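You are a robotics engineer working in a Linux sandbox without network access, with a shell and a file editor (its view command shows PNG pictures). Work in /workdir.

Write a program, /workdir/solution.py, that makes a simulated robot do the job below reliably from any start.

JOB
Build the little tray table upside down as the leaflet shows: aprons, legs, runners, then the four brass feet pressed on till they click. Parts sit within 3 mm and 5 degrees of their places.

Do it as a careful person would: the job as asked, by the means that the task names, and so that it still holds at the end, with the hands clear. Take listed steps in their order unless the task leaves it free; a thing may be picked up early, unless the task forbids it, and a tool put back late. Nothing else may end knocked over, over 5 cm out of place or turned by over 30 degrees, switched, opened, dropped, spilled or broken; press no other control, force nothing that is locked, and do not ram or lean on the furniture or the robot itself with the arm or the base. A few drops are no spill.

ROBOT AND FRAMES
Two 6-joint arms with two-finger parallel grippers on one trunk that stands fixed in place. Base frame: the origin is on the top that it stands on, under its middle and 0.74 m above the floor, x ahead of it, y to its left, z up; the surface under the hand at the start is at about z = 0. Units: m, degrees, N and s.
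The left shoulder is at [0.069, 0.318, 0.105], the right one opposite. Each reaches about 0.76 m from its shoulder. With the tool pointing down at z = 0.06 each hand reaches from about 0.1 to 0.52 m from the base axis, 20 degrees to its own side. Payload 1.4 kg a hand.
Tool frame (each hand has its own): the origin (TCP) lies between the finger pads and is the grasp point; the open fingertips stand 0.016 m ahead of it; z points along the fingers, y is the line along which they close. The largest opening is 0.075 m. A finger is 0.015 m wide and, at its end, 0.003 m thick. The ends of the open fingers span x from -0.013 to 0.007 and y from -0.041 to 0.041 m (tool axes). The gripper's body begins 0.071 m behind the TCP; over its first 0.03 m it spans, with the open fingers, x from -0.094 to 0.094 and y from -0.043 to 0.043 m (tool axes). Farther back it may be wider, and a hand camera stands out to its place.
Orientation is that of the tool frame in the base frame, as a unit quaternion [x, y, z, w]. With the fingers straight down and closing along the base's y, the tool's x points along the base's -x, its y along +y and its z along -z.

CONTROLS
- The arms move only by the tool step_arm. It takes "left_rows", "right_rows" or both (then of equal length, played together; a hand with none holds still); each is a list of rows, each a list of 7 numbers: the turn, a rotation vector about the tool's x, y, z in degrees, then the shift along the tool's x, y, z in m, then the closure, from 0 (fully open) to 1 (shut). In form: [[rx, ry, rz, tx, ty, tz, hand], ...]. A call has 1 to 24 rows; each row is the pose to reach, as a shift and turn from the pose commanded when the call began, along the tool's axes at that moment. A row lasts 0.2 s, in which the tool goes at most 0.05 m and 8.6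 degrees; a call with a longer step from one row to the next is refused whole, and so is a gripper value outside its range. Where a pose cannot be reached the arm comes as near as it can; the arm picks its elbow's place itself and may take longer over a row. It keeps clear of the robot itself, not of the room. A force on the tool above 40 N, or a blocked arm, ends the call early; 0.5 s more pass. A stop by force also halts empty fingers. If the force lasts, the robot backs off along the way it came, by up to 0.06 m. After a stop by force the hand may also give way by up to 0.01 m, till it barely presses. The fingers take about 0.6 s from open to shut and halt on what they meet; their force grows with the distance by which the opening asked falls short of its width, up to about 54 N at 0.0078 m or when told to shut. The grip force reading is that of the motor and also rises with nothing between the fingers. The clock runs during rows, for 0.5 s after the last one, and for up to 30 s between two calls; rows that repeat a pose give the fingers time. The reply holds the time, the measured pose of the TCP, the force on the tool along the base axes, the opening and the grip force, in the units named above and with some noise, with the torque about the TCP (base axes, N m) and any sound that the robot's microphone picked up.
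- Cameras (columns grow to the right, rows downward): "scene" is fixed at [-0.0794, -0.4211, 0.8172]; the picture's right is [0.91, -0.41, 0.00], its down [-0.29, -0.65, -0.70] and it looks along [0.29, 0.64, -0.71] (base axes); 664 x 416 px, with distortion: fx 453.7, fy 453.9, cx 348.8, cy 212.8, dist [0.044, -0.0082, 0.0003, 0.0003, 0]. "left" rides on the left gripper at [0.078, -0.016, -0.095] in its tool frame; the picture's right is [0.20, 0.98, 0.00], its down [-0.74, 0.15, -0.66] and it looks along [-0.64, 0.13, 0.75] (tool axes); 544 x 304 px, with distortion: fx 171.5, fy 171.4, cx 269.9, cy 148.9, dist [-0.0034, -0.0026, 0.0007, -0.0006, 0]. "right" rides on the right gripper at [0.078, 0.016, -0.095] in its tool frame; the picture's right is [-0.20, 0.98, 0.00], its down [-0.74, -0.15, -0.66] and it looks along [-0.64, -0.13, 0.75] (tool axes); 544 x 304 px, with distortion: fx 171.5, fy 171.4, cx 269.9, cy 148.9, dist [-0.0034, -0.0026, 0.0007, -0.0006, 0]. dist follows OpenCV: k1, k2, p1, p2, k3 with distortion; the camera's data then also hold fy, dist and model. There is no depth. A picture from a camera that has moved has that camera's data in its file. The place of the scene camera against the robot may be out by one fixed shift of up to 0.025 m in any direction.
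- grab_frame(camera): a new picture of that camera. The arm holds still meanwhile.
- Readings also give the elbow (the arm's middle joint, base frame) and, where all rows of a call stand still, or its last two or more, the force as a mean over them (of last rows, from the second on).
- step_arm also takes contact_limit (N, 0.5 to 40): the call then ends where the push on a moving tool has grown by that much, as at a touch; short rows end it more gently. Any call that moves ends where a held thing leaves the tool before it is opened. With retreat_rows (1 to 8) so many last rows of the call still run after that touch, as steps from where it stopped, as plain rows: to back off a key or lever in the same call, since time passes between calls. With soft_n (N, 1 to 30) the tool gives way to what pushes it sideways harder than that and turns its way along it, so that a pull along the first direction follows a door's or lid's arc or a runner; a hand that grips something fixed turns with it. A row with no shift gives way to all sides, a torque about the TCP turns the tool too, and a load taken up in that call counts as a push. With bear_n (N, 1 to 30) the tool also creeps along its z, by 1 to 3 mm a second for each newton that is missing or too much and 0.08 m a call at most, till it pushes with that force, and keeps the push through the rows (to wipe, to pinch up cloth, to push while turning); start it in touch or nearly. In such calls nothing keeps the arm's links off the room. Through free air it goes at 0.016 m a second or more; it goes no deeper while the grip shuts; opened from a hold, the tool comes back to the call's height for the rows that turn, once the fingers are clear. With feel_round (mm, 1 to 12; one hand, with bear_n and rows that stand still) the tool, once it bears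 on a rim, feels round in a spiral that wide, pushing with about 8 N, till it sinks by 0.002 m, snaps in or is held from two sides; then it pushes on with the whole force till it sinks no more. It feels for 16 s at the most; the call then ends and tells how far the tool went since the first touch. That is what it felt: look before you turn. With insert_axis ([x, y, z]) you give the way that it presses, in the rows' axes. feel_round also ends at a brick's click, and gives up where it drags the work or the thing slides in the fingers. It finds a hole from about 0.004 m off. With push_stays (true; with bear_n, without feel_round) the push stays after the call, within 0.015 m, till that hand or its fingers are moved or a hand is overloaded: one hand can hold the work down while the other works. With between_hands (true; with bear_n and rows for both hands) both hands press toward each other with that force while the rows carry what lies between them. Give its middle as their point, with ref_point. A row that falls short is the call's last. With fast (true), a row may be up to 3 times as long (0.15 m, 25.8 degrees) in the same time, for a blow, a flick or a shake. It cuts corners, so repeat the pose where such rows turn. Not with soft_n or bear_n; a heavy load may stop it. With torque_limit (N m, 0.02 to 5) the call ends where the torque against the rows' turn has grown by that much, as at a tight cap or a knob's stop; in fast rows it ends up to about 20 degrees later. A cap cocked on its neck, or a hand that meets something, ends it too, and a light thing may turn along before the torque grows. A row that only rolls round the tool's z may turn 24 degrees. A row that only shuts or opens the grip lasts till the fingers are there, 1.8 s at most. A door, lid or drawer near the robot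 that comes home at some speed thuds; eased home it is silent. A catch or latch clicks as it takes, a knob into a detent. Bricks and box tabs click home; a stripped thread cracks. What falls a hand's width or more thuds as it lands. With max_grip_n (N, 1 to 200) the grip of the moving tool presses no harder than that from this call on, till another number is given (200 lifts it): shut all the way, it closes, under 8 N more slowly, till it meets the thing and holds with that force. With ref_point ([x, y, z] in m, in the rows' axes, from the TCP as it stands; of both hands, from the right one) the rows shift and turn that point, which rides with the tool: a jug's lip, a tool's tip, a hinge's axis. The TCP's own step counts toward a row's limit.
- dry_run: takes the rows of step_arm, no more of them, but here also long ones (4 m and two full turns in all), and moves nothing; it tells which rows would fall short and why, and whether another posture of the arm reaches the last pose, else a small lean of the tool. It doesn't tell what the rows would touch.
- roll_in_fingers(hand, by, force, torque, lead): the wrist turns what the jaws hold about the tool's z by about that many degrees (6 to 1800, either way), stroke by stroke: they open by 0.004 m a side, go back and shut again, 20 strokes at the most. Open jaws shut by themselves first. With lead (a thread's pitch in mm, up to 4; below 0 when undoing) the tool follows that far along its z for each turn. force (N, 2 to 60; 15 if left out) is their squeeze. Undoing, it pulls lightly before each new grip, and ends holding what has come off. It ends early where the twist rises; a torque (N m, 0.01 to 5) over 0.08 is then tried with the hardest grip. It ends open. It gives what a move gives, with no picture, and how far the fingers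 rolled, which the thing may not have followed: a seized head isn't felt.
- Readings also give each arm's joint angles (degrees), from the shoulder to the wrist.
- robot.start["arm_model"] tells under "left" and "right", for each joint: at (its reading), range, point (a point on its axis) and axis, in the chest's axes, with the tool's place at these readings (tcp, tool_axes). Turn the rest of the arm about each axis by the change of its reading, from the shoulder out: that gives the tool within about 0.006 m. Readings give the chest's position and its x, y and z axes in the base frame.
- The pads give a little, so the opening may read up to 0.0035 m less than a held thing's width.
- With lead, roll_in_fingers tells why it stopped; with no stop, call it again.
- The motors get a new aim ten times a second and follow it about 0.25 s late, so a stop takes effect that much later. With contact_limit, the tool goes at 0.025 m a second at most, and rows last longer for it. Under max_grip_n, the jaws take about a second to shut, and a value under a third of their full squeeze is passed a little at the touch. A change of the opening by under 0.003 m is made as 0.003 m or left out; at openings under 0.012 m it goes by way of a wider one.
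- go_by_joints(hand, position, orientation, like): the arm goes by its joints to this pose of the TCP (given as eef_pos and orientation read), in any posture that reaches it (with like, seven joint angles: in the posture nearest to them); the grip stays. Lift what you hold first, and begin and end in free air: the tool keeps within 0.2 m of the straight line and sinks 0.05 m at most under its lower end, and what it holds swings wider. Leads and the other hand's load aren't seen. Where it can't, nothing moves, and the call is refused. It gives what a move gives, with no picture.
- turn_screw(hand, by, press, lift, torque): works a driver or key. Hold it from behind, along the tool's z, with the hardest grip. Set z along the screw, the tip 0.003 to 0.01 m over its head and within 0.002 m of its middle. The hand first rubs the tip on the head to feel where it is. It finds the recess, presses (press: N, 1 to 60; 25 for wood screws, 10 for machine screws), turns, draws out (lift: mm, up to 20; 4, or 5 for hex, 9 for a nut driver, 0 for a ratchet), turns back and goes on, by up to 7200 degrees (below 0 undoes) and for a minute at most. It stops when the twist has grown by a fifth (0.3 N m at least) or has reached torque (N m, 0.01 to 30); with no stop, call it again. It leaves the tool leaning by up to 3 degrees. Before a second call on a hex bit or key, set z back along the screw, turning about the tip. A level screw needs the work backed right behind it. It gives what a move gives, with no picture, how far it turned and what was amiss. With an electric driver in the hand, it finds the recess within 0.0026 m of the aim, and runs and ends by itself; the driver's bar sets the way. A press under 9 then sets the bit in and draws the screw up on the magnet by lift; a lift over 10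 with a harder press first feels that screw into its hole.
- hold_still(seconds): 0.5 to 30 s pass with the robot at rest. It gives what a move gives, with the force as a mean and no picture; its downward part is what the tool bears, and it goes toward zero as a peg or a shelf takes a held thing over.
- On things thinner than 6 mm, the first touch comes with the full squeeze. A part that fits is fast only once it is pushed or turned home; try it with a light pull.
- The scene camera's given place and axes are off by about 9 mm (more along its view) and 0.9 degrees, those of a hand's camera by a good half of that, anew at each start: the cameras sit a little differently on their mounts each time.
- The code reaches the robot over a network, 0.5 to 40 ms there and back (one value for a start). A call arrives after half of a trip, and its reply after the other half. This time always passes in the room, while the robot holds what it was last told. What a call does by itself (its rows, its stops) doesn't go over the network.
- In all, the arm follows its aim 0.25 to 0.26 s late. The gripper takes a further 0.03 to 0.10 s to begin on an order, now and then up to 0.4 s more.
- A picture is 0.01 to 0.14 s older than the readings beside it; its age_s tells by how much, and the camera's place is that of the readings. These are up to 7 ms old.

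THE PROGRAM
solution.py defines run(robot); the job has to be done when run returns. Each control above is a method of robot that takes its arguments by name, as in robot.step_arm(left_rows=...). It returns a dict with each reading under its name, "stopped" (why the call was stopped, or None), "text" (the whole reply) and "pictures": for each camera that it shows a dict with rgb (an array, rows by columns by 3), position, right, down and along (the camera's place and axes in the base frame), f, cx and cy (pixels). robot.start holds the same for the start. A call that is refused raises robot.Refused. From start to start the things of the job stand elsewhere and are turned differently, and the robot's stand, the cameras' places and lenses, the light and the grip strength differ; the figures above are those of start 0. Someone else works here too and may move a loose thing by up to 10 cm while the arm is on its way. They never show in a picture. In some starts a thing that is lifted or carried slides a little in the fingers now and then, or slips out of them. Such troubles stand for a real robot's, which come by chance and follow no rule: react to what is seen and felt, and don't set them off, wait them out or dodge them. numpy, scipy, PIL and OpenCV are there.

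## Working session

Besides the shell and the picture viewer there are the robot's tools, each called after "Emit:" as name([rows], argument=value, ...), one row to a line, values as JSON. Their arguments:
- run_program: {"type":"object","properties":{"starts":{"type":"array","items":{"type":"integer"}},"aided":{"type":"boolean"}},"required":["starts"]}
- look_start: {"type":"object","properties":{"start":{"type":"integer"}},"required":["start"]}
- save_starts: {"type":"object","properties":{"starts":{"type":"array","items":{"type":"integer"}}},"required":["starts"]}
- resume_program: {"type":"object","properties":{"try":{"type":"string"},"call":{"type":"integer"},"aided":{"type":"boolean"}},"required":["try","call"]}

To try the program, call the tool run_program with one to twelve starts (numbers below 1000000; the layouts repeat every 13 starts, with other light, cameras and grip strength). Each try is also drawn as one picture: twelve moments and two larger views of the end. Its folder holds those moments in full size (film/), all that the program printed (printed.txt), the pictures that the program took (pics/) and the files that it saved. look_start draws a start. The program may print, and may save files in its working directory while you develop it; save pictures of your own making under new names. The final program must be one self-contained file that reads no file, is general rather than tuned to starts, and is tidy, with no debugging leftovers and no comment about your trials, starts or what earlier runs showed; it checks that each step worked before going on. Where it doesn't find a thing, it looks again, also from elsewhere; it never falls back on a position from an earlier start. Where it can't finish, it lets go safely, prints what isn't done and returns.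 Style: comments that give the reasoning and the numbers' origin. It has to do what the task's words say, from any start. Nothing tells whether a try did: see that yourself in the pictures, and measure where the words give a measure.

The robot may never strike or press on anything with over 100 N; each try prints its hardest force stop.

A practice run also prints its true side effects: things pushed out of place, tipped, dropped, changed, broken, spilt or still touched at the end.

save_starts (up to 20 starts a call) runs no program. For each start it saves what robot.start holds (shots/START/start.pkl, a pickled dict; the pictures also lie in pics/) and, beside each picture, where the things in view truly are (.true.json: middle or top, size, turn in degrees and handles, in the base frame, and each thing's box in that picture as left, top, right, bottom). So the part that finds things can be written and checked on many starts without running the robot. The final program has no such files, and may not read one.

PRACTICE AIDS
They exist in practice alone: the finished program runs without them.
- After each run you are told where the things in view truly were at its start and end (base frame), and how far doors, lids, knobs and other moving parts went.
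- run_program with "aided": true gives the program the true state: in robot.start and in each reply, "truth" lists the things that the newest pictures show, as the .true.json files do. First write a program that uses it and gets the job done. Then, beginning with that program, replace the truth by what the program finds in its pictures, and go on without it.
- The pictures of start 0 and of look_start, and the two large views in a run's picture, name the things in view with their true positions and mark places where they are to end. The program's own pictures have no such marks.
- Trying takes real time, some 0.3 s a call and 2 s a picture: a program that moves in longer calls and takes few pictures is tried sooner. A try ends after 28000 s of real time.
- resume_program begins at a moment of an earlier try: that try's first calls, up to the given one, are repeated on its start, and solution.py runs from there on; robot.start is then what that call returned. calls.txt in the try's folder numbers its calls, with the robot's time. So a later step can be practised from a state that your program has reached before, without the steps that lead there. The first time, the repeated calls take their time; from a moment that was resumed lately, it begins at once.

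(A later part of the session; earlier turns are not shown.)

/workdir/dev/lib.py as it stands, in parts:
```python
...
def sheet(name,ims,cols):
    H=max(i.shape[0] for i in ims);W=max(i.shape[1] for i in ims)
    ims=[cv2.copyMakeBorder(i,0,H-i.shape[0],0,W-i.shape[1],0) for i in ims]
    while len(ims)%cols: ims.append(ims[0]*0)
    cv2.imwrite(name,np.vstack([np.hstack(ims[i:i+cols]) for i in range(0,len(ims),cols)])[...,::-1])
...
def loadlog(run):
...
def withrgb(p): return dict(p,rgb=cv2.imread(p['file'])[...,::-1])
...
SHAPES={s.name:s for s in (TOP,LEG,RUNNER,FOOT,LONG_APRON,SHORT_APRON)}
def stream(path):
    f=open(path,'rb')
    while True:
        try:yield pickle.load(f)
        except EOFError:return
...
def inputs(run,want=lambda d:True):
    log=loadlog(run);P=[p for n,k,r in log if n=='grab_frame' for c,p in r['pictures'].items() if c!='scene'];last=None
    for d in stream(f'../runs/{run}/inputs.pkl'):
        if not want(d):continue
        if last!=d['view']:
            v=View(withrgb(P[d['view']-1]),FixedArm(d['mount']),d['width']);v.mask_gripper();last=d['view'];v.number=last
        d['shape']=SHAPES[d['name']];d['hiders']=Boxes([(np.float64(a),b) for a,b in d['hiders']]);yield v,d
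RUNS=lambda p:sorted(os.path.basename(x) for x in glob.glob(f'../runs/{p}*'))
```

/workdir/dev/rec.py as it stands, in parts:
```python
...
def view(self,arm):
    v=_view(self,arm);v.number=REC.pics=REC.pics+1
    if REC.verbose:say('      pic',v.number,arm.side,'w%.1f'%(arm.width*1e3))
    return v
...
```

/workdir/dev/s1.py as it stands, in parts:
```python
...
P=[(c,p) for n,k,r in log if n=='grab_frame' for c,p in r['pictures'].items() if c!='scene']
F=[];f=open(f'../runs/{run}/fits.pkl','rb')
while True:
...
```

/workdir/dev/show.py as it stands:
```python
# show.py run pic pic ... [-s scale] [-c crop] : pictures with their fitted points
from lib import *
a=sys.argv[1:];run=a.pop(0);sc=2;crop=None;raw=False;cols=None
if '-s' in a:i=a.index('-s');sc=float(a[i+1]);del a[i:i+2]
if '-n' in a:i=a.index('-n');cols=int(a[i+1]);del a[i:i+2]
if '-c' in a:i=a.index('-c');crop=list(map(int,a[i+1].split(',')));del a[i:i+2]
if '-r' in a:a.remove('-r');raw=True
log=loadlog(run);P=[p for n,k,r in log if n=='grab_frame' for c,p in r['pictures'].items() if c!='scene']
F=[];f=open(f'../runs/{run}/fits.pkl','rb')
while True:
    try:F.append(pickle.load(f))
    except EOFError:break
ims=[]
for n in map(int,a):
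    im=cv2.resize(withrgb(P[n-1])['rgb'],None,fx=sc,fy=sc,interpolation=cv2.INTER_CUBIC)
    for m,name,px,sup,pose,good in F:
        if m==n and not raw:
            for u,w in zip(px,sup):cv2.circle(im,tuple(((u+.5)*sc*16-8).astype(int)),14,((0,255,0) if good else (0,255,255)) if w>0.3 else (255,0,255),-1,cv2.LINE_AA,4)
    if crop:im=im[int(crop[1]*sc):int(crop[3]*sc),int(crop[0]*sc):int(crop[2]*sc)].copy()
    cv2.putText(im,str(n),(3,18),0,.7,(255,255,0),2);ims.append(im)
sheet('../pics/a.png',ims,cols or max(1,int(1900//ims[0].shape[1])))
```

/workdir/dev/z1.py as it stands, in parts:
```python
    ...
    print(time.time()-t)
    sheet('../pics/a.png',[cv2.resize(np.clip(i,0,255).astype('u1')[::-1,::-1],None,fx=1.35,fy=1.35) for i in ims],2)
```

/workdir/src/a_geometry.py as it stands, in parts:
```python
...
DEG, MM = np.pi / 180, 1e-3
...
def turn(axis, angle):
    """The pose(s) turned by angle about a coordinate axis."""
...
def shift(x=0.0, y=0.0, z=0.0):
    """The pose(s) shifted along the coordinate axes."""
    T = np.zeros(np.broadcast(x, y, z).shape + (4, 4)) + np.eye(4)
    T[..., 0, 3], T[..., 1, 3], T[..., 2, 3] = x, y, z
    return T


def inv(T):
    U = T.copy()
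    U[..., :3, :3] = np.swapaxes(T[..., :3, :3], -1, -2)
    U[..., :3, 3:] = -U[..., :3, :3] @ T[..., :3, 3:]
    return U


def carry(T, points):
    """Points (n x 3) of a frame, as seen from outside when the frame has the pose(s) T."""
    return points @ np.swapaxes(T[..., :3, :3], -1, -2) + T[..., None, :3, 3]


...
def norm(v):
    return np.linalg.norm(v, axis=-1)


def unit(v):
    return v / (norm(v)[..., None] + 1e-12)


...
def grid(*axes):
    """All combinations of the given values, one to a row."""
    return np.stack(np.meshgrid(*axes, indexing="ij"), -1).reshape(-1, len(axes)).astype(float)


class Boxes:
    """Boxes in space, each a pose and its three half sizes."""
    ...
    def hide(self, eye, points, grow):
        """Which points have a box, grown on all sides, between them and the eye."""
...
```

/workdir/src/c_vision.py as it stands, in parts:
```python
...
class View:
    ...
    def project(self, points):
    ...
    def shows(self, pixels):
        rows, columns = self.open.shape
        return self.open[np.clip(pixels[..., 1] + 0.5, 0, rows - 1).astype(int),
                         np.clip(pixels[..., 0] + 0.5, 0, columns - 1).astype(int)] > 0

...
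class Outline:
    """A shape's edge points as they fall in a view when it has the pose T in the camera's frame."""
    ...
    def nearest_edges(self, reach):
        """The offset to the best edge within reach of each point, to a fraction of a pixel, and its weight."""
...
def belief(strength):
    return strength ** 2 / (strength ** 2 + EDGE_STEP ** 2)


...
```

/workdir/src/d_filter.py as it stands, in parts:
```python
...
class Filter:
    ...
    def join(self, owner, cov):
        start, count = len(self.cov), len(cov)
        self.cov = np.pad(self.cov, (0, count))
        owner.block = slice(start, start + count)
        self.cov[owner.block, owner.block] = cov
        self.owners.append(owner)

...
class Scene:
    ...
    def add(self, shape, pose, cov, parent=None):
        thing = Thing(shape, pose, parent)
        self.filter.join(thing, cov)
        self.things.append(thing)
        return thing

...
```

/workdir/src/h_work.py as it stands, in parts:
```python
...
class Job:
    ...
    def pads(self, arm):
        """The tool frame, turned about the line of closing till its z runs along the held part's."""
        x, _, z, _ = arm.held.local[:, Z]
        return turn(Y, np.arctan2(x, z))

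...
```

```bash
cd /workdir/dev; cat > w1.py <<'EOF'
# held parts: how far do their edges move between the pictures of one carry?
from lib import *
for run in [r for p in sys.argv[1:] for r in RUNS(p)]:
    ref=None;seen=set();out=[]
    for v,d in inputs(run,lambda d:d['parent']=='Arm' and d['name'] in SHAPES):
        if v.number in seen:continue
        seen.add(v.number)
        if ref is None or ref['name']!=d['name'] or v.number-ref['last']>1:
            if out:print(run,ref['name'],ref['view'],' '.join(out))
            out=[];ref=dict(d,view=v.number);ref['pose']=d['pose']
            o=Outline(v,d['shape'],ref['pose'],Boxes([]));ref['off'],ref['w']=o.nearest_edges(2);ref['o']=o
        ref['last']=v.number
        if v.number==ref['view']:continue
        o=copy.copy(ref['o']);o.view=v;off,w=o.nearest_edges(3);w=w*ref['w']*(np.abs(ref['off'])<1)
        e=np.abs(off-ref['off']);k=np.argsort(e);c=np.cumsum(w[k])/w.sum()
        out.append('%.1f/%.1f'%(e[k][np.searchsorted(c,.5)],e[k][np.searchsorted(c,.75)]))
    if out:print(run,ref['name'],ref['view'],' '.join(out))
EOF
python w1.py 014 013 | cut -c1-200
```

```text
014_start13 long apron 34 0.2/1.7 0.1/0.3 0.1/0.5 0.2/1.5
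014_start13 long apron 44 0.2/1.8 0.1/0.3 0.3/1.5 0.3/1.5
014_start13 short apron 53 1.4/2.0 1.0/2.3 1.2/1.5
014_start13 short apron 61 0.1/0.2
014_start13 short apron 67 0.4/0.6 1.3/1.5 1.2/1.6
014_start13 leg 75 0.3/0.5 0.4/0.7 0.3/0.7 0.5/0.9 0.7/0.9 0.6/0.9 0.6/0.9 0.4/1.1 0.6/1.2 0.6/1.0 0.7/1.0 0.7/1.0 0.3/0.8
014_start13 leg 93 0.1/0.4 0.3/0.8 1.0/1.7
014_start13 leg 102 0.2/0.5 0.2/0.7 0.7/1.0
014_start13 leg 110 0.2/0.9 0.4/1.9 0.3/0.9 0.7/1.1
014_start13 runner 120 0.2/0.4 0.2/0.4 0.3/0.7
014_start13 runner 128 0.3/0.6 0.3/0.5 0.3/0.8
014_start13 foot 136 0.3/0.6 0.4/0.7 0.4/0.6
014_start13 foot 143 0.9/1.5 0.9/1.6 1.0/1.6 1.1/1.5 2.2/2.5 2.1/2.9 1.6/3.1 2.0/3.0 1.5/1.9 2.2/3.0 1.5/1.9 2.1/2.6 1.8/3.2 2.3/2.9 2.0/2.9 1.6/2.8 2.0/2.1 1.6/1.9 3.1/3.3 1.6/3.1 2.4/3.4 2.1/2.5 2.2
014_start22 long apron 35 0.1/0.5 0.1/0.3 0.2/1.6 0.3/1.2
014_start22 long apron 45 0.3/0.5 0.4/0.8 0.4/0.7 0.6/1.0
014_start22 short apron 55 0.1/0.3 0.3/1.8 0.3/0.5
014_start22 short apron 63 0.6/0.8 0.7/2.0 0.5/0.9
014_start22 leg 71 0.2/0.4 0.2/0.6 0.2/0.4 0.4/1.1
014_start22 leg 80 0.4/0.7 0.4/0.8 1.0/2.2
014_start22 leg 89 0.2/0.6 0.2/0.6 0.2/0.8 0.2/0.8 0.8/1.5
014_start22 leg 100 0.1/0.3 0.1/0.2 0.1/0.3 0.2/0.8
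014_start22 runner 109 0.2/0.3 0.1/0.2 0.1/0.2 0.2/0.5
014_start22 runner 118 0.2/0.4 0.2/0.4 0.3/0.5
014_start22 foot 126 0.3/0.4 0.4/1.0 0.4/0.8 0.4/0.5
014_start22 foot 134 0.3/0.6 0.5/1.2 0.2/0.5
014_start22 foot 170 0.3/1.0 0.1/0.7 0.3/0.7
014_start22 foot 177 0.2/1.0 0.3/1.9 0.2/0.9 0.2/0.9 0.9/2.8 0.2/0.9 1.9/2.5 0.2/0.9 1.9/2.2 0.2/0.8 1.2/2.7 0.3/0.9 1.9/2.3 0.4/0.9 1.8/2.3 0.5/1.0 0.6/0.9
013_start13 long apron 24 0.1/0.3 0.1/0.5 0.2/0.3 0.2/0.8
013_start13 long apron 33 0.5/1.6 0.2/0.3 0.2/0.5 0.2/0.7
013_start13 short apron 42 0.1/0.5 0.7/2.0 1.0/1.4
013_start13 short apron 50 0.2/0.7
013_start13 short apron 56 0.3/1.8 0.4/2.1 0.6/1.9
013_start13 leg 64 0.3/0.8 0.2/0.7 0.4/0.9
013_start13 leg 72 0.3/0.8 0.3/0.7 0.6/1.1
013_start13 leg 80 0.1/0.3 0.2/1.0 0.8/2.0
013_start13 leg 88 0.2/0.9 0.2/0.9 0.6/1.3
013_start13 runner 96 0.2/0.5 0.2/0.5 0.3/0.8
013_start13 runner 104 0.2/0.4 0.2/0.3 0.3/0.7
013_start13 foot 112 0.2/0.8 0.4/0.9 0.3/1.1
013_start13 foot 120 0.8/1.2 0.3/0.9 0.7/1.2
013_start13 foot 128 0.8/1.5 0.6/1.6 0.3/1.1
013_start13 foot 136 0.2/0.5 0.3/0.7 0.3/0.6
013_start15 long apron 24 0.3/1.0 0.4/1.9 0.3/0.6
013_start15 long apron 32 0.6/0.8 0.5/0.9 0.4/0.7
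013_start15 short apron 40 1.1/1.9 0.3/0.7 0.5/0.9 0.5/0.8
013_start15 short apron 49 0.4/0.7 0.3/0.8 1.0/1.6
013_start15 leg 57 0.2/0.6 0.3/0.5 0.3/0.5 0.7/1.5
013_start15 leg 66 0.1/0.4 0.1/0.3 0.1/0.3 0.3/0.9 0.3/0.8 0.2/0.8 0.3/0.8 0.3/0.8 0.3/0.9 0.2/0.7 0.3/0.8 0.3/0.8 0.3/0.8 0.3/0.8
013_start18 long apron 24 0.2/0.6 0.3/0.7 0.4/0.8 0.5/0.8
013_start18 long apron 33 0.8/1.0 0.8/0.9 0.7/1.0
013_start18 short apron 41 0.2/0.5 0.6/2.0 0.5/1.3 0.4/0.7
013_start18 short apron 50 0.2/0.7 0.2/0.7 0.3/0.7
013_start18 leg 58 0.2/0.5 0.3/0.6 0.3/0.9 0.4/0.8 0.4/0.8 0.4/0.9 0.5/0.8 0.4/0.8 0.4/0.9 0.4/0.8 0.4/0.8 0.4/0.8 0.5/0.8 0.3/0.8
013_start19 long apron 24 0.4/1.6 0.6/1.6 0.3/0.8
013_start19 long apron 32 0.5/0.8 0.8/1.7 0.5/1.0
013_start19 short apron 40 0.7/1.5 0.2/0.4 0.2/0.6 0.5/0.8
013_start19 short apron 49 0.9/1.2 0.8/1.1 0.9/1.1 0.6/1.0 0.8/1.0 0.9/1.1
013_start19 leg 60 0.2/0.5 0.3/0.7 0.4/0.9
013_start19 leg 68 0.2/0.9 0.2/0.6 0.7/1.2
013_start19 leg 76 0.3/0.8 0.3/0.7 0.3/0.8
013_start19 leg 84 0.1/0.3
013_start19 leg 90 0.2/0.5 0.2/0.4 0.2/1.0
013_start19 runner 98 0.1/0.2 0.1/0.2 0.1/0.2 0.1/0.3
013_start19 runner 107 0.1/0.3 0.1/0.4 0.2/0.9
013_start19 foot 115 0.2/0.4 0.6/2.4 0.3/2.5 0.2/1.3 0.6/2.5 0.3/1.5 0.4/2.5 0.5/2.5 0.3/1.7 0.3/2.3 0.5/2.5 0.2/1.4 0.7/2.5 0.4/1.5 1.1/2.3 0.3/1.2
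013_start22 long apron 24 0.9/1.2 0.8/1.3 0.8/1.2 0.8/1.5 0.8/1.2 0.7/1.0 0.8/1.3 0.6/0.9 0.7/1.1 0.7/1.4 0.6/0.9 0.6/1.0 0.7/1.4 0.6/0.9 0.6/0.9 0.7/1.4
013_start22 long apron 45 0.1/0.2 0.1/0.2 0.1/0.4 0.2/1.1
013_start22 short apron 54 0.2/2.3 0.3/2.2 0.4/1.9 0.3/0.6
013_start22 short apron 63 0.1/0.2 0.2/0.3 0.4/0.8
013_start22 leg 71 0.4/0.6 0.4/0.6 0.5/1.2
013_start22 leg 79 0.3/0.7 0.4/0.9 1.9/2.8
013_start22 leg 87 0.2/0.4 0.1/0.5 0.5/1.1
013_start22 leg 95 0.1/0.2 0.1/0.3 0.2/1.0
013_start22 runner 103 0.2/0.4 0.2/0.4 0.2/0.4 0.3/0.6
013_start22 runner 112 0.2/0.4 0.2/0.4 0.4/0.9
013_start22 foot 120 0.4/0.8 0.4/0.6 0.6/1.2
013_start22 foot 128 0.2/0.9 0.3/1.2 0.3/1.0
013_start22 foot 136 0.1/0.9 0.4/1.0 0.3/0.9
013_start22 foot 144 0.1/0.8 0.6/1.2 0.3/1.0
```

```bash
cd /workdir/dev; cat > w2.py <<'EOF'
from lib import *
ims=[]
for a in sys.argv[1:]:
    run,pics,crop=a.split(':');crop=list(map(int,crop.split(',')));log=loadlog(run);P=[p for n,k,r in log if n=='grab_frame' for c,p in r['pictures'].items() if c!='scene']
    F=list(stream(f'../runs/{run}/fits.pkl'));pics=list(map(int,pics.split(',')));sc=5
    for n in pics:
        im=cv2.resize(withrgb(P[n-1])['rgb'],None,fx=sc,fy=sc,interpolation=cv2.INTER_CUBIC)
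        for m,name,px,sup,pose,good in F:
            if m==pics[0] and name!='top':
                for u in px:cv2.circle(im,tuple(((u+.5)*sc*16-8).astype(int)),14,(0,255,0),-1,cv2.LINE_AA,4)
        im=im[crop[1]*sc:crop[3]*sc,crop[0]*sc:crop[2]*sc].copy();cv2.putText(im,str(n),(3,18),0,.7,(255,255,0),2);ims.append(im)
sheet('../pics/a.png',ims,len(ims)//len(sys.argv[1:]) if len(sys.argv)>2 else 3)
EOF
python w2.py 014_start13:53,54,55:220,60,320,210 014_start22:63,64,65:220,60,320,210
```

```text
(no output)
```

View /workdir/pics/a.png

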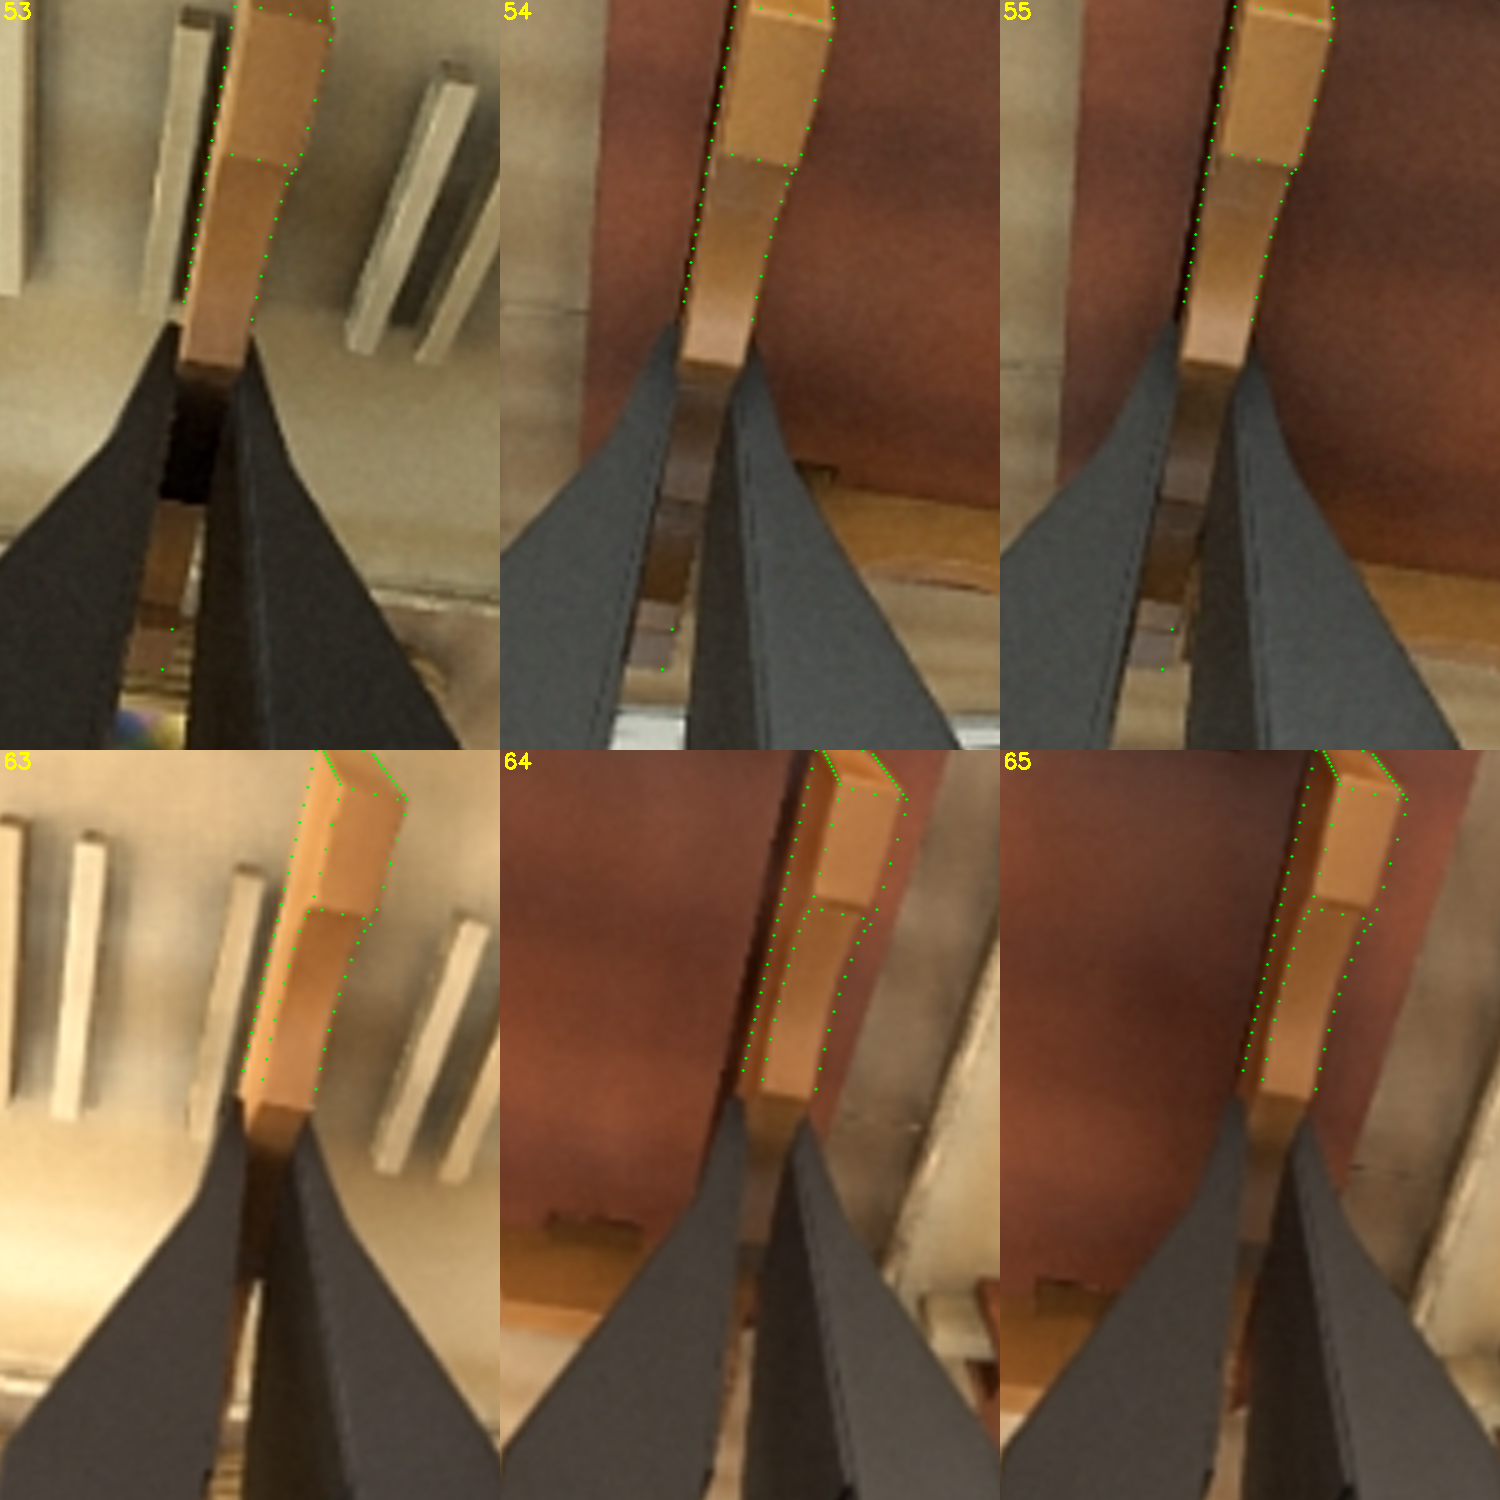

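```bash
cd /workdir/dev; python show.py 014_start13 74 75 76 77 84 85 -s 5 -c 210,60,335,200 -n 3
```

```text
(no output)
```

View /workdir/pics/a.png

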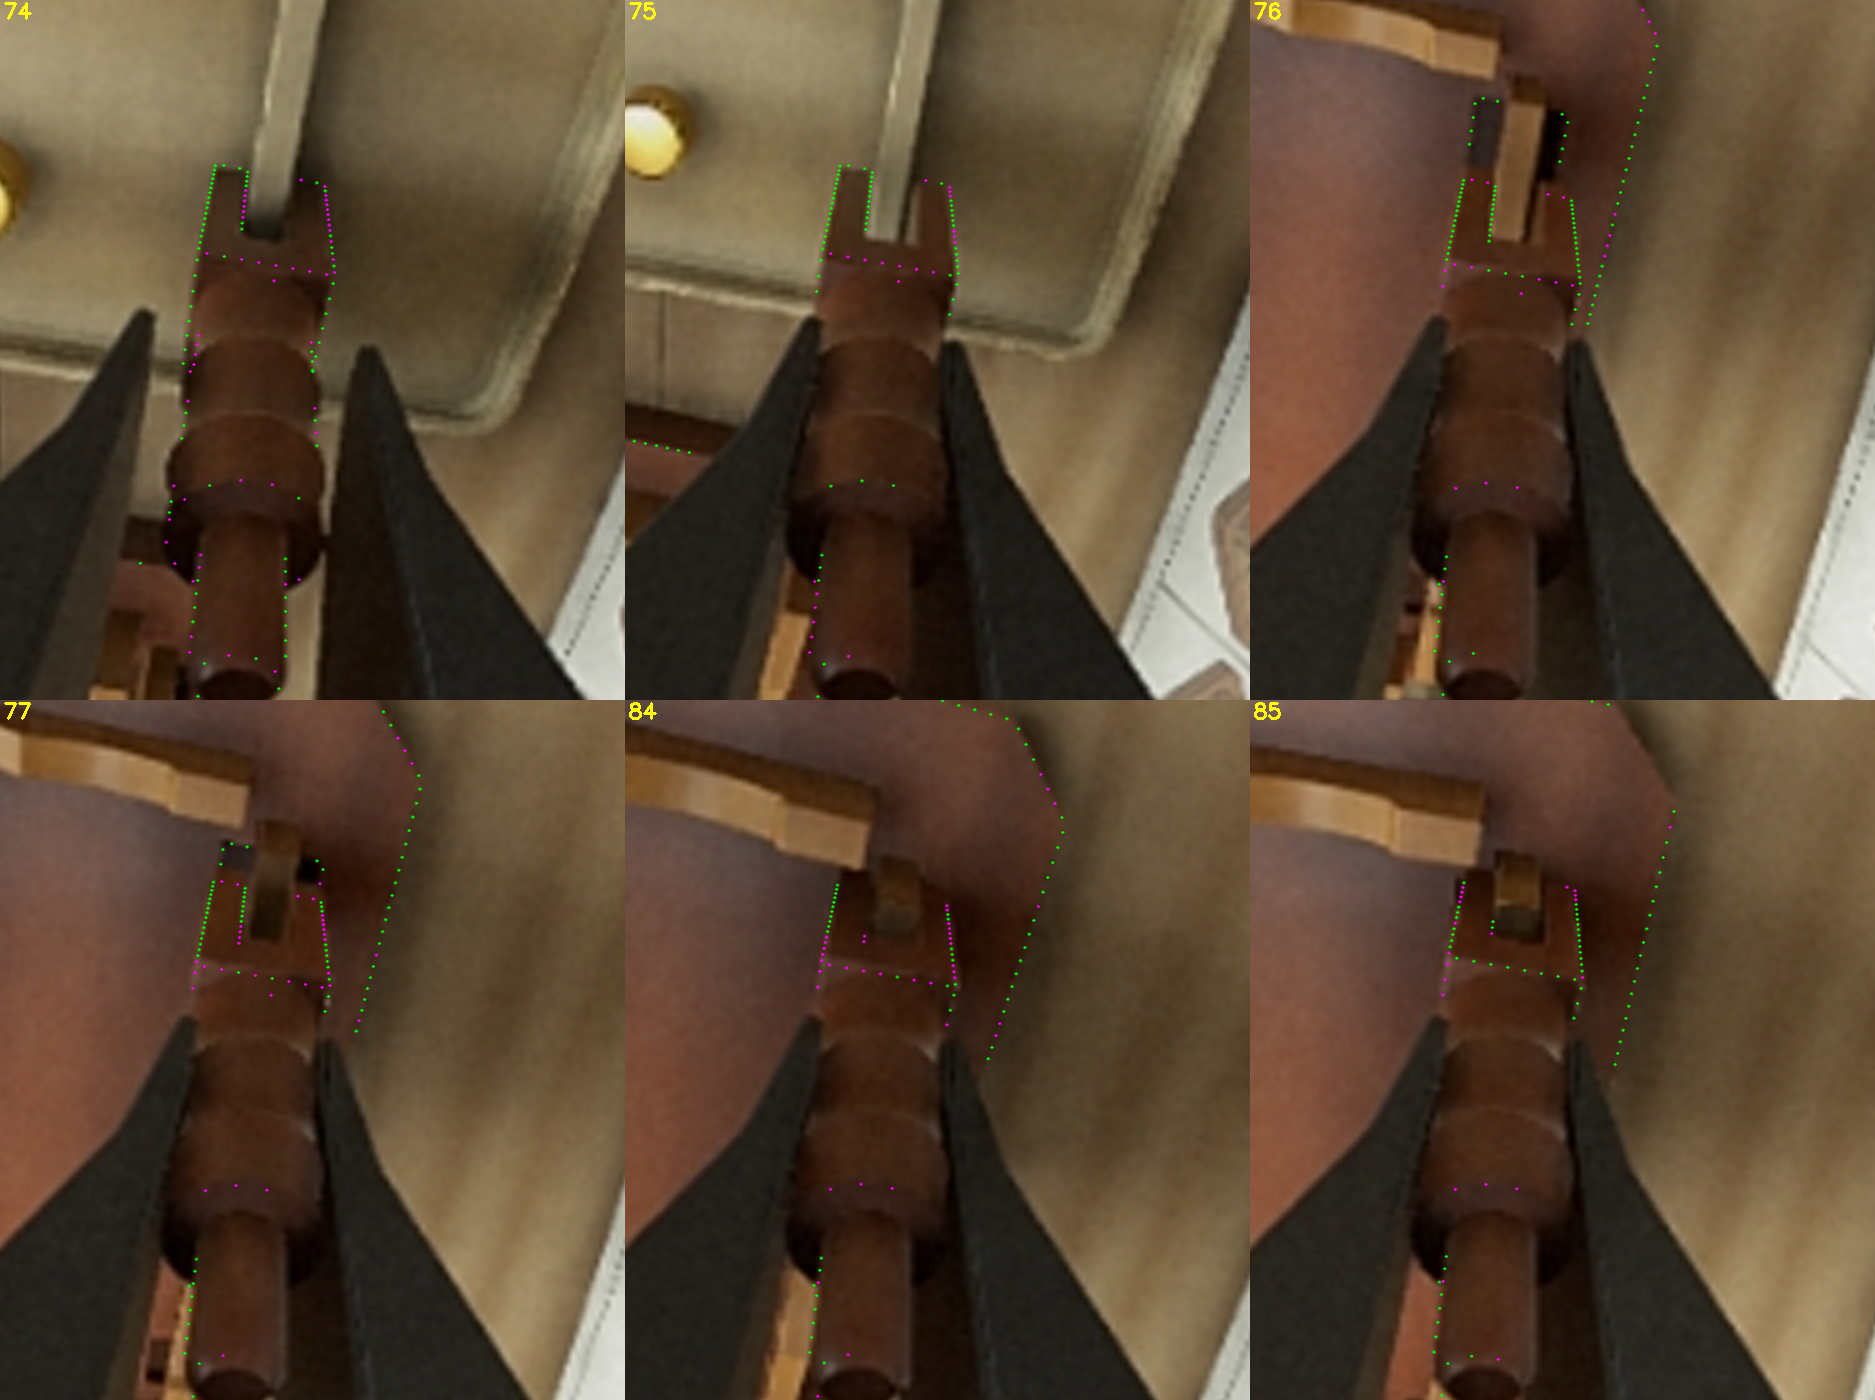

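```bash
cd /workdir/dev; cat > w3.py <<'EOF'
# held parts: slides found by comparing with a snapshot
from lib import *
def creases(view):
    log=np.log(view.rgb+8);g=cv2.Sobel(log,-1,0,1,ksize=3)/8+0.15*cv2.Sobel(log,-1,1,0,ksize=3)/8*0
    e=belief(2*norm(g)).astype(np.float32)
    return e-cv2.GaussianBlur(e,(0,0),2.5)
def surface(view,shape,T):
    eye=inv(T)[:3,3];pts=[]
    for c,h in shape.boxes:
        for k in range(3):
            ax=[np.arange(-x+.0004,x,.0007) for x in h];ax[k]=[h[k]*np.sign(eye[k]-c[k,3])]
            pts.append(carry(c,grid(*ax)))
    p=np.vstack(pts);p=p[~Boxes(shape.boxes).hide(eye,p,-.0001)]
    px=view.project(carry(T,p));k=view.shows(px);p,px=p[k],px[k]
    _,i=np.unique(np.rint(px).astype(int),axis=0,return_index=True)
    return p[i],px[i]
H=grid(np.arange(-6,6.1,.75),np.arange(-2,2.1,1),np.arange(-2,8.1,.5))
if __name__=='__main__':
  for run in [r for p in sys.argv[1:] for r in RUNS(p)]:
    ref=None;seen=set();out=[]
    for v,d in inputs(run,lambda d:d['parent']=='Arm' and d['name'] in SHAPES):
        if v.number in seen:continue
        seen.add(v.number)
        if ref is None or ref['name']!=d['name'] or v.number-ref['last']>1:
            if out:print(run,ref['name'],ref['view'],n,' | '.join(out))
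            out=[];ref=dict(d,view=v.number);T=d['pose'];p,px=surface(v,d['shape'],T);n=len(p)
            f=cv2.remap(creases(v),px[None].astype('f4'),None,cv2.INTER_LINEAR)[0];f=unit(f-f.mean())
            local=d['mount']@T;x,_,z,_=local[:,Z];pads=turn(Y,np.arctan2(-x,-z))
            moves=inv(d['mount'])@pads@shift(H[:,1]*MM,0,H[:,2]*MM)@turn(Y,H[:,0]*DEG)@inv(pads)@local
            PX=v.project(carry(moves,p)).astype('f4')
        ref['last']=v.number
        if v.number==ref['view']:continue
        g=cv2.remap(creases(v),PX,None,cv2.INTER_LINEAR)*v.shows(PX);g-=g.mean(1,keepdims=True);c=unit(g)@f
        s=c-0.01*((H/(2,.8,3))**2).sum(1);b=s.argmax();z0=np.abs(H).sum(1).argmin()
        out.append('%.2f'%c[z0] if b==z0 else '%.2f>%.2f %g,%g,%g'%(c[z0],c[b],*H[b]))
    if out:print(run,ref['name'],ref['view'],n,' | '.join(out))
EOF
time python w3.py 014 013 | cut -c1-230
```

```text
014_start13 long apron 34 1164 0.29>0.30 0.75,0,0.5 | 0.33 | 0.30 | 0.23>0.27 -1.5,0,-1.5
014_start13 long apron 44 1201 0.32 | 0.33 | 0.27 | 0.12>0.24 -1.5,-1,0
014_start13 short apron 53 1135 0.43>0.45 -0.75,0,-0.5 | 0.45 | 0.40>0.41 -0.75,0,-0.5
014_start13 short apron 61 1123 0.60
014_start13 short apron 67 1063 0.40 | 0.48 | 0.53>0.54 0,0,0.5
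014_start13 leg 75 1841 0.43>0.44 0.75,0,0.5 | 0.33>0.35 0.75,0,0.5 | 0.38 | 0.27>0.29 0.75,0,0.5 | 0.32>0.36 0.75,0,0.5 | 0.28>0.29 0.75,0,0.5 | 0.28>0.29 0.75,0,0.5 | 0.28>0.28 0.75,0,0 | 0.26>0.29 0.75,0,0.5 | 0.31>0.33 0.75,0,
014_start13 leg 93 1975 0.40 | 0.37 | 0.30
014_start13 leg 102 2503 0.31 | 0.30 | 0.24
014_start13 leg 110 1453 0.34>0.36 -0.75,0,-1 | 0.32>0.32 -0.75,0,-0.5 | 0.29>0.32 0,-1,1.5 | 0.27
014_start13 runner 120 4958 0.36>0.37 0.75,0,-0.5 | 0.34 | 0.22>0.24 0.75,0,-0.5
014_start13 runner 128 5010 0.40>0.40 -0.75,0,0.5 | 0.43 | 0.25>0.26 -0.75,0,0.5
014_start13 foot 136 503 0.41>0.51 -1.5,0,1 | 0.42>0.45 -1.5,0,0.5 | 0.24>0.31 0,0,1
014_start13 foot 143 516 0.47>0.48 1.5,0,0 | 0.49>0.50 -0.75,0,0 | 0.45>0.47 -1.5,0,0.5 | 0.29>0.34 0.75,1,-2 | -0.08>0.19 1.5,-2,-2 | -0.26>0.23 0.75,-2,-2 | -0.33>0.46 -0.75,0,6.5 | -0.23>0.33 -2.25,0,7 | -0.28>0.34 0.75,0,7 | -
014_start22 long apron 35 1209 0.68 | 0.64 | 0.63 | 0.59>0.60 0,0,0.5
014_start22 long apron 45 1225 0.54>0.56 0,0,0.5 | 0.50>0.53 0,0,1 | 0.49>0.53 0,0,1 | 0.44>0.52 0,-1,2
014_start22 short apron 55 1163 0.61 | 0.58 | 0.48
014_start22 short apron 63 1181 0.20>0.40 0,0,3.5 | 0.18>0.43 0,0,3.5 | 0.16>0.34 0,0,3
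014_start22 leg 71 1419 0.45 | 0.43 | 0.44 | 0.37
014_start22 leg 80 1776 0.35>0.38 0.75,0,-0.5 | 0.41>0.42 0.75,0,0 | 0.28>0.28 0,0,-0.5
014_start22 leg 89 1915 0.48>0.51 0,1,-1 | 0.44>0.48 0,1,-1 | 0.40>0.41 0.75,0,0 | 0.43>0.45 0.75,0,0 | 0.29
014_start22 leg 100 1242 0.48 | 0.42>0.43 -0.75,0,-0.5 | 0.46>0.47 -0.75,0,-1 | 0.34>0.38 -0.75,0,-1
014_start22 runner 109 4100 0.68>0.68 0,0,0.5 | 0.61>0.62 0,0,0.5 | 0.61>0.62 0,0,0.5 | 0.40>0.44 0,0,1
014_start22 runner 118 4162 0.49 | 0.52 | 0.34
014_start22 foot 126 381 0.59>0.64 0,0,0.5 | 0.51>0.54 0,-1,1.5 | 0.57>0.63 0,-1,1.5 | 0.45>0.47 0,0,0.5
014_start22 foot 134 380 0.63>0.64 0.75,0,0 | 0.64>0.65 -1.5,0,0.5 | 0.49>0.51 -1.5,0,0.5
014_start22 foot 170 361 0.65>0.69 -0.75,0,0.5 | 0.59>0.60 -0.75,0,0.5 | 0.29>0.34 0,1,0.5
014_start22 foot 177 349 0.64>0.67 -1.5,0,0.5 | 0.50>0.54 -0.75,0,0.5 | 0.53>0.57 -0.75,0,0.5 | 0.50>0.55 -0.75,0,0.5 | 0.35>0.42 0,0,0.5 | 0.60>0.63 -1.5,0,0.5 | 0.52>0.54 -0.75,0,0.5 | 0.58>0.61 -1.5,1,-0.5 | 0.47>0.53 -0.75,0,0
013_start13 long apron 24 1194 0.34 | 0.31 | 0.32 | 0.19>0.29 -1.5,-1,0.5
013_start13 long apron 33 1187 0.37>0.38 0,0,-0.5 | 0.29 | 0.30 | 0.16>0.24 -3,-1,-1
013_start13 short apron 42 1116 0.44>0.44 0,0,-0.5 | 0.43 | 0.32>0.35 -0.75,-1,1.5
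013_start13 short apron 50 1124 0.57
013_start13 short apron 56 1101 0.40 | 0.36 | 0.35
013_start13 leg 64 1590 0.44 | 0.41 | 0.34
013_start13 leg 72 1994 0.27>0.28 0,0,0.5 | 0.28 | 0.27
013_start13 leg 80 1971 0.38 | 0.36 | 0.38
013_start13 leg 88 1474 0.38 | 0.37 | 0.27
013_start13 runner 96 4978 0.52 | 0.47 | 0.29
013_start13 runner 104 4988 0.39 | 0.37 | 0.24>0.26 0.75,0,-1
013_start13 foot 112 510 0.59>0.64 -0.75,0,0.5 | 0.42>0.45 0,0,0.5 | 0.40>0.51 -1.5,1,0
013_start13 foot 120 528 0.59>0.60 -1.5,0,0.5 | 0.61>0.64 -1.5,0,0.5 | 0.40>0.42 -1.5,0,0.5
013_start13 foot 128 512 0.39>0.48 0,1,-2 | 0.42>0.50 0,1,-2 | 0.22>0.32 1.5,0,-1.5
013_start13 foot 136 528 0.62>0.64 -0.75,0,0.5 | 0.66>0.68 0.75,0,0 | 0.50>0.55 1.5,0,0
013_start15 long apron 24 1182 0.57>0.59 -0.75,0,0 | 0.56>0.58 0,0,0.5 | 0.51>0.54 -2.25,0,-1
013_start15 long apron 32 1146 0.36>0.37 0,0,0.5 | 0.36>0.37 0,0,0.5 | 0.41>0.47 -2.25,0,-1
013_start15 short apron 40 1191 0.44 | 0.34>0.35 0,0,0.5 | 0.34 | 0.31
013_start15 short apron 49 1100 0.46>0.46 -0.75,0,-1 | 0.49>0.50 -0.75,0,-1 | 0.43
013_start15 leg 57 1067 0.58 | 0.51>0.51 0,0,-0.5 | 0.53>0.53 0,0,-0.5 | 0.41>0.43 0,0,-0.5
013_start15 leg 66 2131 0.34>0.36 0.75,0,0 | 0.32>0.32 0.75,0,0 | 0.39 | 0.30>0.30 0.75,0,0 | 0.35 | 0.32 | 0.31 | 0.29 | 0.32 | 0.29 | 0.31 | 0.31 | 0.31 | 0.33
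013_start18 long apron 24 1126 0.58 | 0.49>0.49 0.75,0,0.5 | 0.55>0.56 0.75,0,1 | 0.50
013_start18 long apron 33 1170 0.18>0.51 2.25,0,-2 | 0.19>0.45 0.75,-1,-2 | 0.02>0.41 0.75,-1,-2
013_start18 short apron 41 1095 0.30>0.31 0,0,0.5 | 0.43>0.43 -0.75,0,-0.5 | 0.41>0.41 -0.75,0,-0.5 | 0.37>0.37 -0.75,0,-0.5
013_start18 short apron 50 1396 0.62 | 0.61>0.63 -0.75,0,0 | 0.46>0.47 0,0,0.5
013_start18 leg 58 1537 0.43>0.44 0,0,0.5 | 0.36 | 0.30 | 0.31>0.31 0,0,0.5 | 0.34 | 0.33 | 0.32 | 0.29 | 0.33>0.34 0,0,0.5 | 0.31 | 0.35 | 0.32 | 0.32>0.32 0.75,0,0.5 | 0.33
013_start19 long apron 24 1117 0.54 | 0.41>0.55 1.5,0,-0.5 | 0.51>0.51 0.75,0,0.5
013_start19 long apron 32 1101 0.41 | 0.42>0.42 0.75,0,0.5 | 0.44
013_start19 short apron 40 1135 0.40>0.41 0.75,0,0 | 0.36>0.36 0.75,0,0.5 | 0.34 | 0.28>0.29 0.75,0,0.5
013_start19 short apron 49 1124 0.44>0.47 -1.5,0,0 | 0.47>0.51 -1.5,0,0 | 0.47>0.50 -0.75,0,0.5 | 0.49>0.51 -0.75,0,0.5 | 0.48>0.52 -1.5,0,0 | 0.48>0.52 -1.5,0,0
013_start19 leg 60 1894 0.56 | 0.58 | 0.37>0.39 -0.75,0,-0.5
013_start19 leg 68 2073 0.49 | 0.50 | 0.32
013_start19 leg 76 2666 0.46 | 0.44 | 0.32>0.33 0.75,0,0
013_start19 leg 84 1954 0.34
013_start19 leg 90 1390 0.67 | 0.61 | 0.55
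013_start19 runner 98 4829 0.62>0.62 0,0,-0.5 | 0.57>0.58 0,0,-1 | 0.58>0.58 0,0,-0.5 | 0.51>0.53 0,0,-1
013_start19 runner 107 2471 0.40 | 0.40>0.42 0,1,-0.5 | 0.34
013_start19 foot 115 420 0.57>0.58 -0.75,0,0 | 0.58>0.60 0,0,0.5 | 0.63>0.66 0,0,0.5 | 0.58>0.62 1.5,0,0 | 0.61>0.64 0,0,0.5 | 0.62>0.66 1.5,0,0 | 0.58>0.61 0,0,0.5 | 0.61>0.64 0,0,0.5 | 0.60>0.63 1.5,0,0 | 0.60>0.62 0,0,0.5 | 0.5
013_start22 long apron 24 1199 0.35>0.64 3.75,0,-1 | 0.35>0.60 3.75,0,-0.5 | 0.39>0.65 3.75,0,-0.5 | 0.34>0.59 3.75,0,-0.5 | 0.41>0.63 3,0,-1 | 0.41>0.64 3.75,0,-0.5 | 0.35>0.61 3,0,-0.5 | 0.44>0.65 3,0,-0.5 | 0.42>0.62 3,0,-0.5 |
013_start22 long apron 45 1179 0.66>0.67 0,0,0.5 | 0.61>0.64 0,0,1 | 0.60>0.62 0,0,0.5 | 0.61>0.63 0,0,0.5
013_start22 short apron 54 1157 0.56 | 0.56 | 0.54 | 0.44
013_start22 short apron 63 1193 0.52>0.53 0,0,0.5 | 0.43>0.43 0,0,0.5 | 0.39>0.41 -1.5,0,-1
013_start22 leg 71 1420 0.47 | 0.44 | 0.35
013_start22 leg 79 1749 0.37>0.39 0.75,0,-0.5 | 0.36>0.38 0.75,0,0 | 0.26>0.29 -0.75,0,-0.5
013_start22 leg 87 1910 0.49 | 0.46 | 0.32>0.32 -0.75,0,0
013_start22 leg 95 1223 0.48 | 0.48 | 0.36
013_start22 runner 103 4162 0.47>0.55 0,0,1 | 0.43>0.48 0,0,1 | 0.43>0.47 0,0,1 | 0.24>0.34 0,0,1.5
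013_start22 runner 112 4096 0.50 | 0.49 | 0.35>0.35 0,0,-0.5
013_start22 foot 120 328 0.86>0.87 0.75,0,0 | 0.82 | 0.79>0.80 -1.5,0,0.5
013_start22 foot 128 343 0.62>0.68 0.75,0,0.5 | 0.51>0.54 0.75,0,0.5 | 0.44>0.49 0,0,0.5
013_start22 foot 136 324 0.66>0.75 -2.25,0,1 | 0.62>0.65 -1.5,0,0.5 | 0.53>0.61 0,0,0.5
013_start22 foot 144 344 0.75>0.77 -1.5,0,0.5 | 0.73>0.74 0.75,0,0 | 0.50>0.52 1.5,0,0
real	1m9.994s
user	0m59.412s
sys	0m14.237s
```

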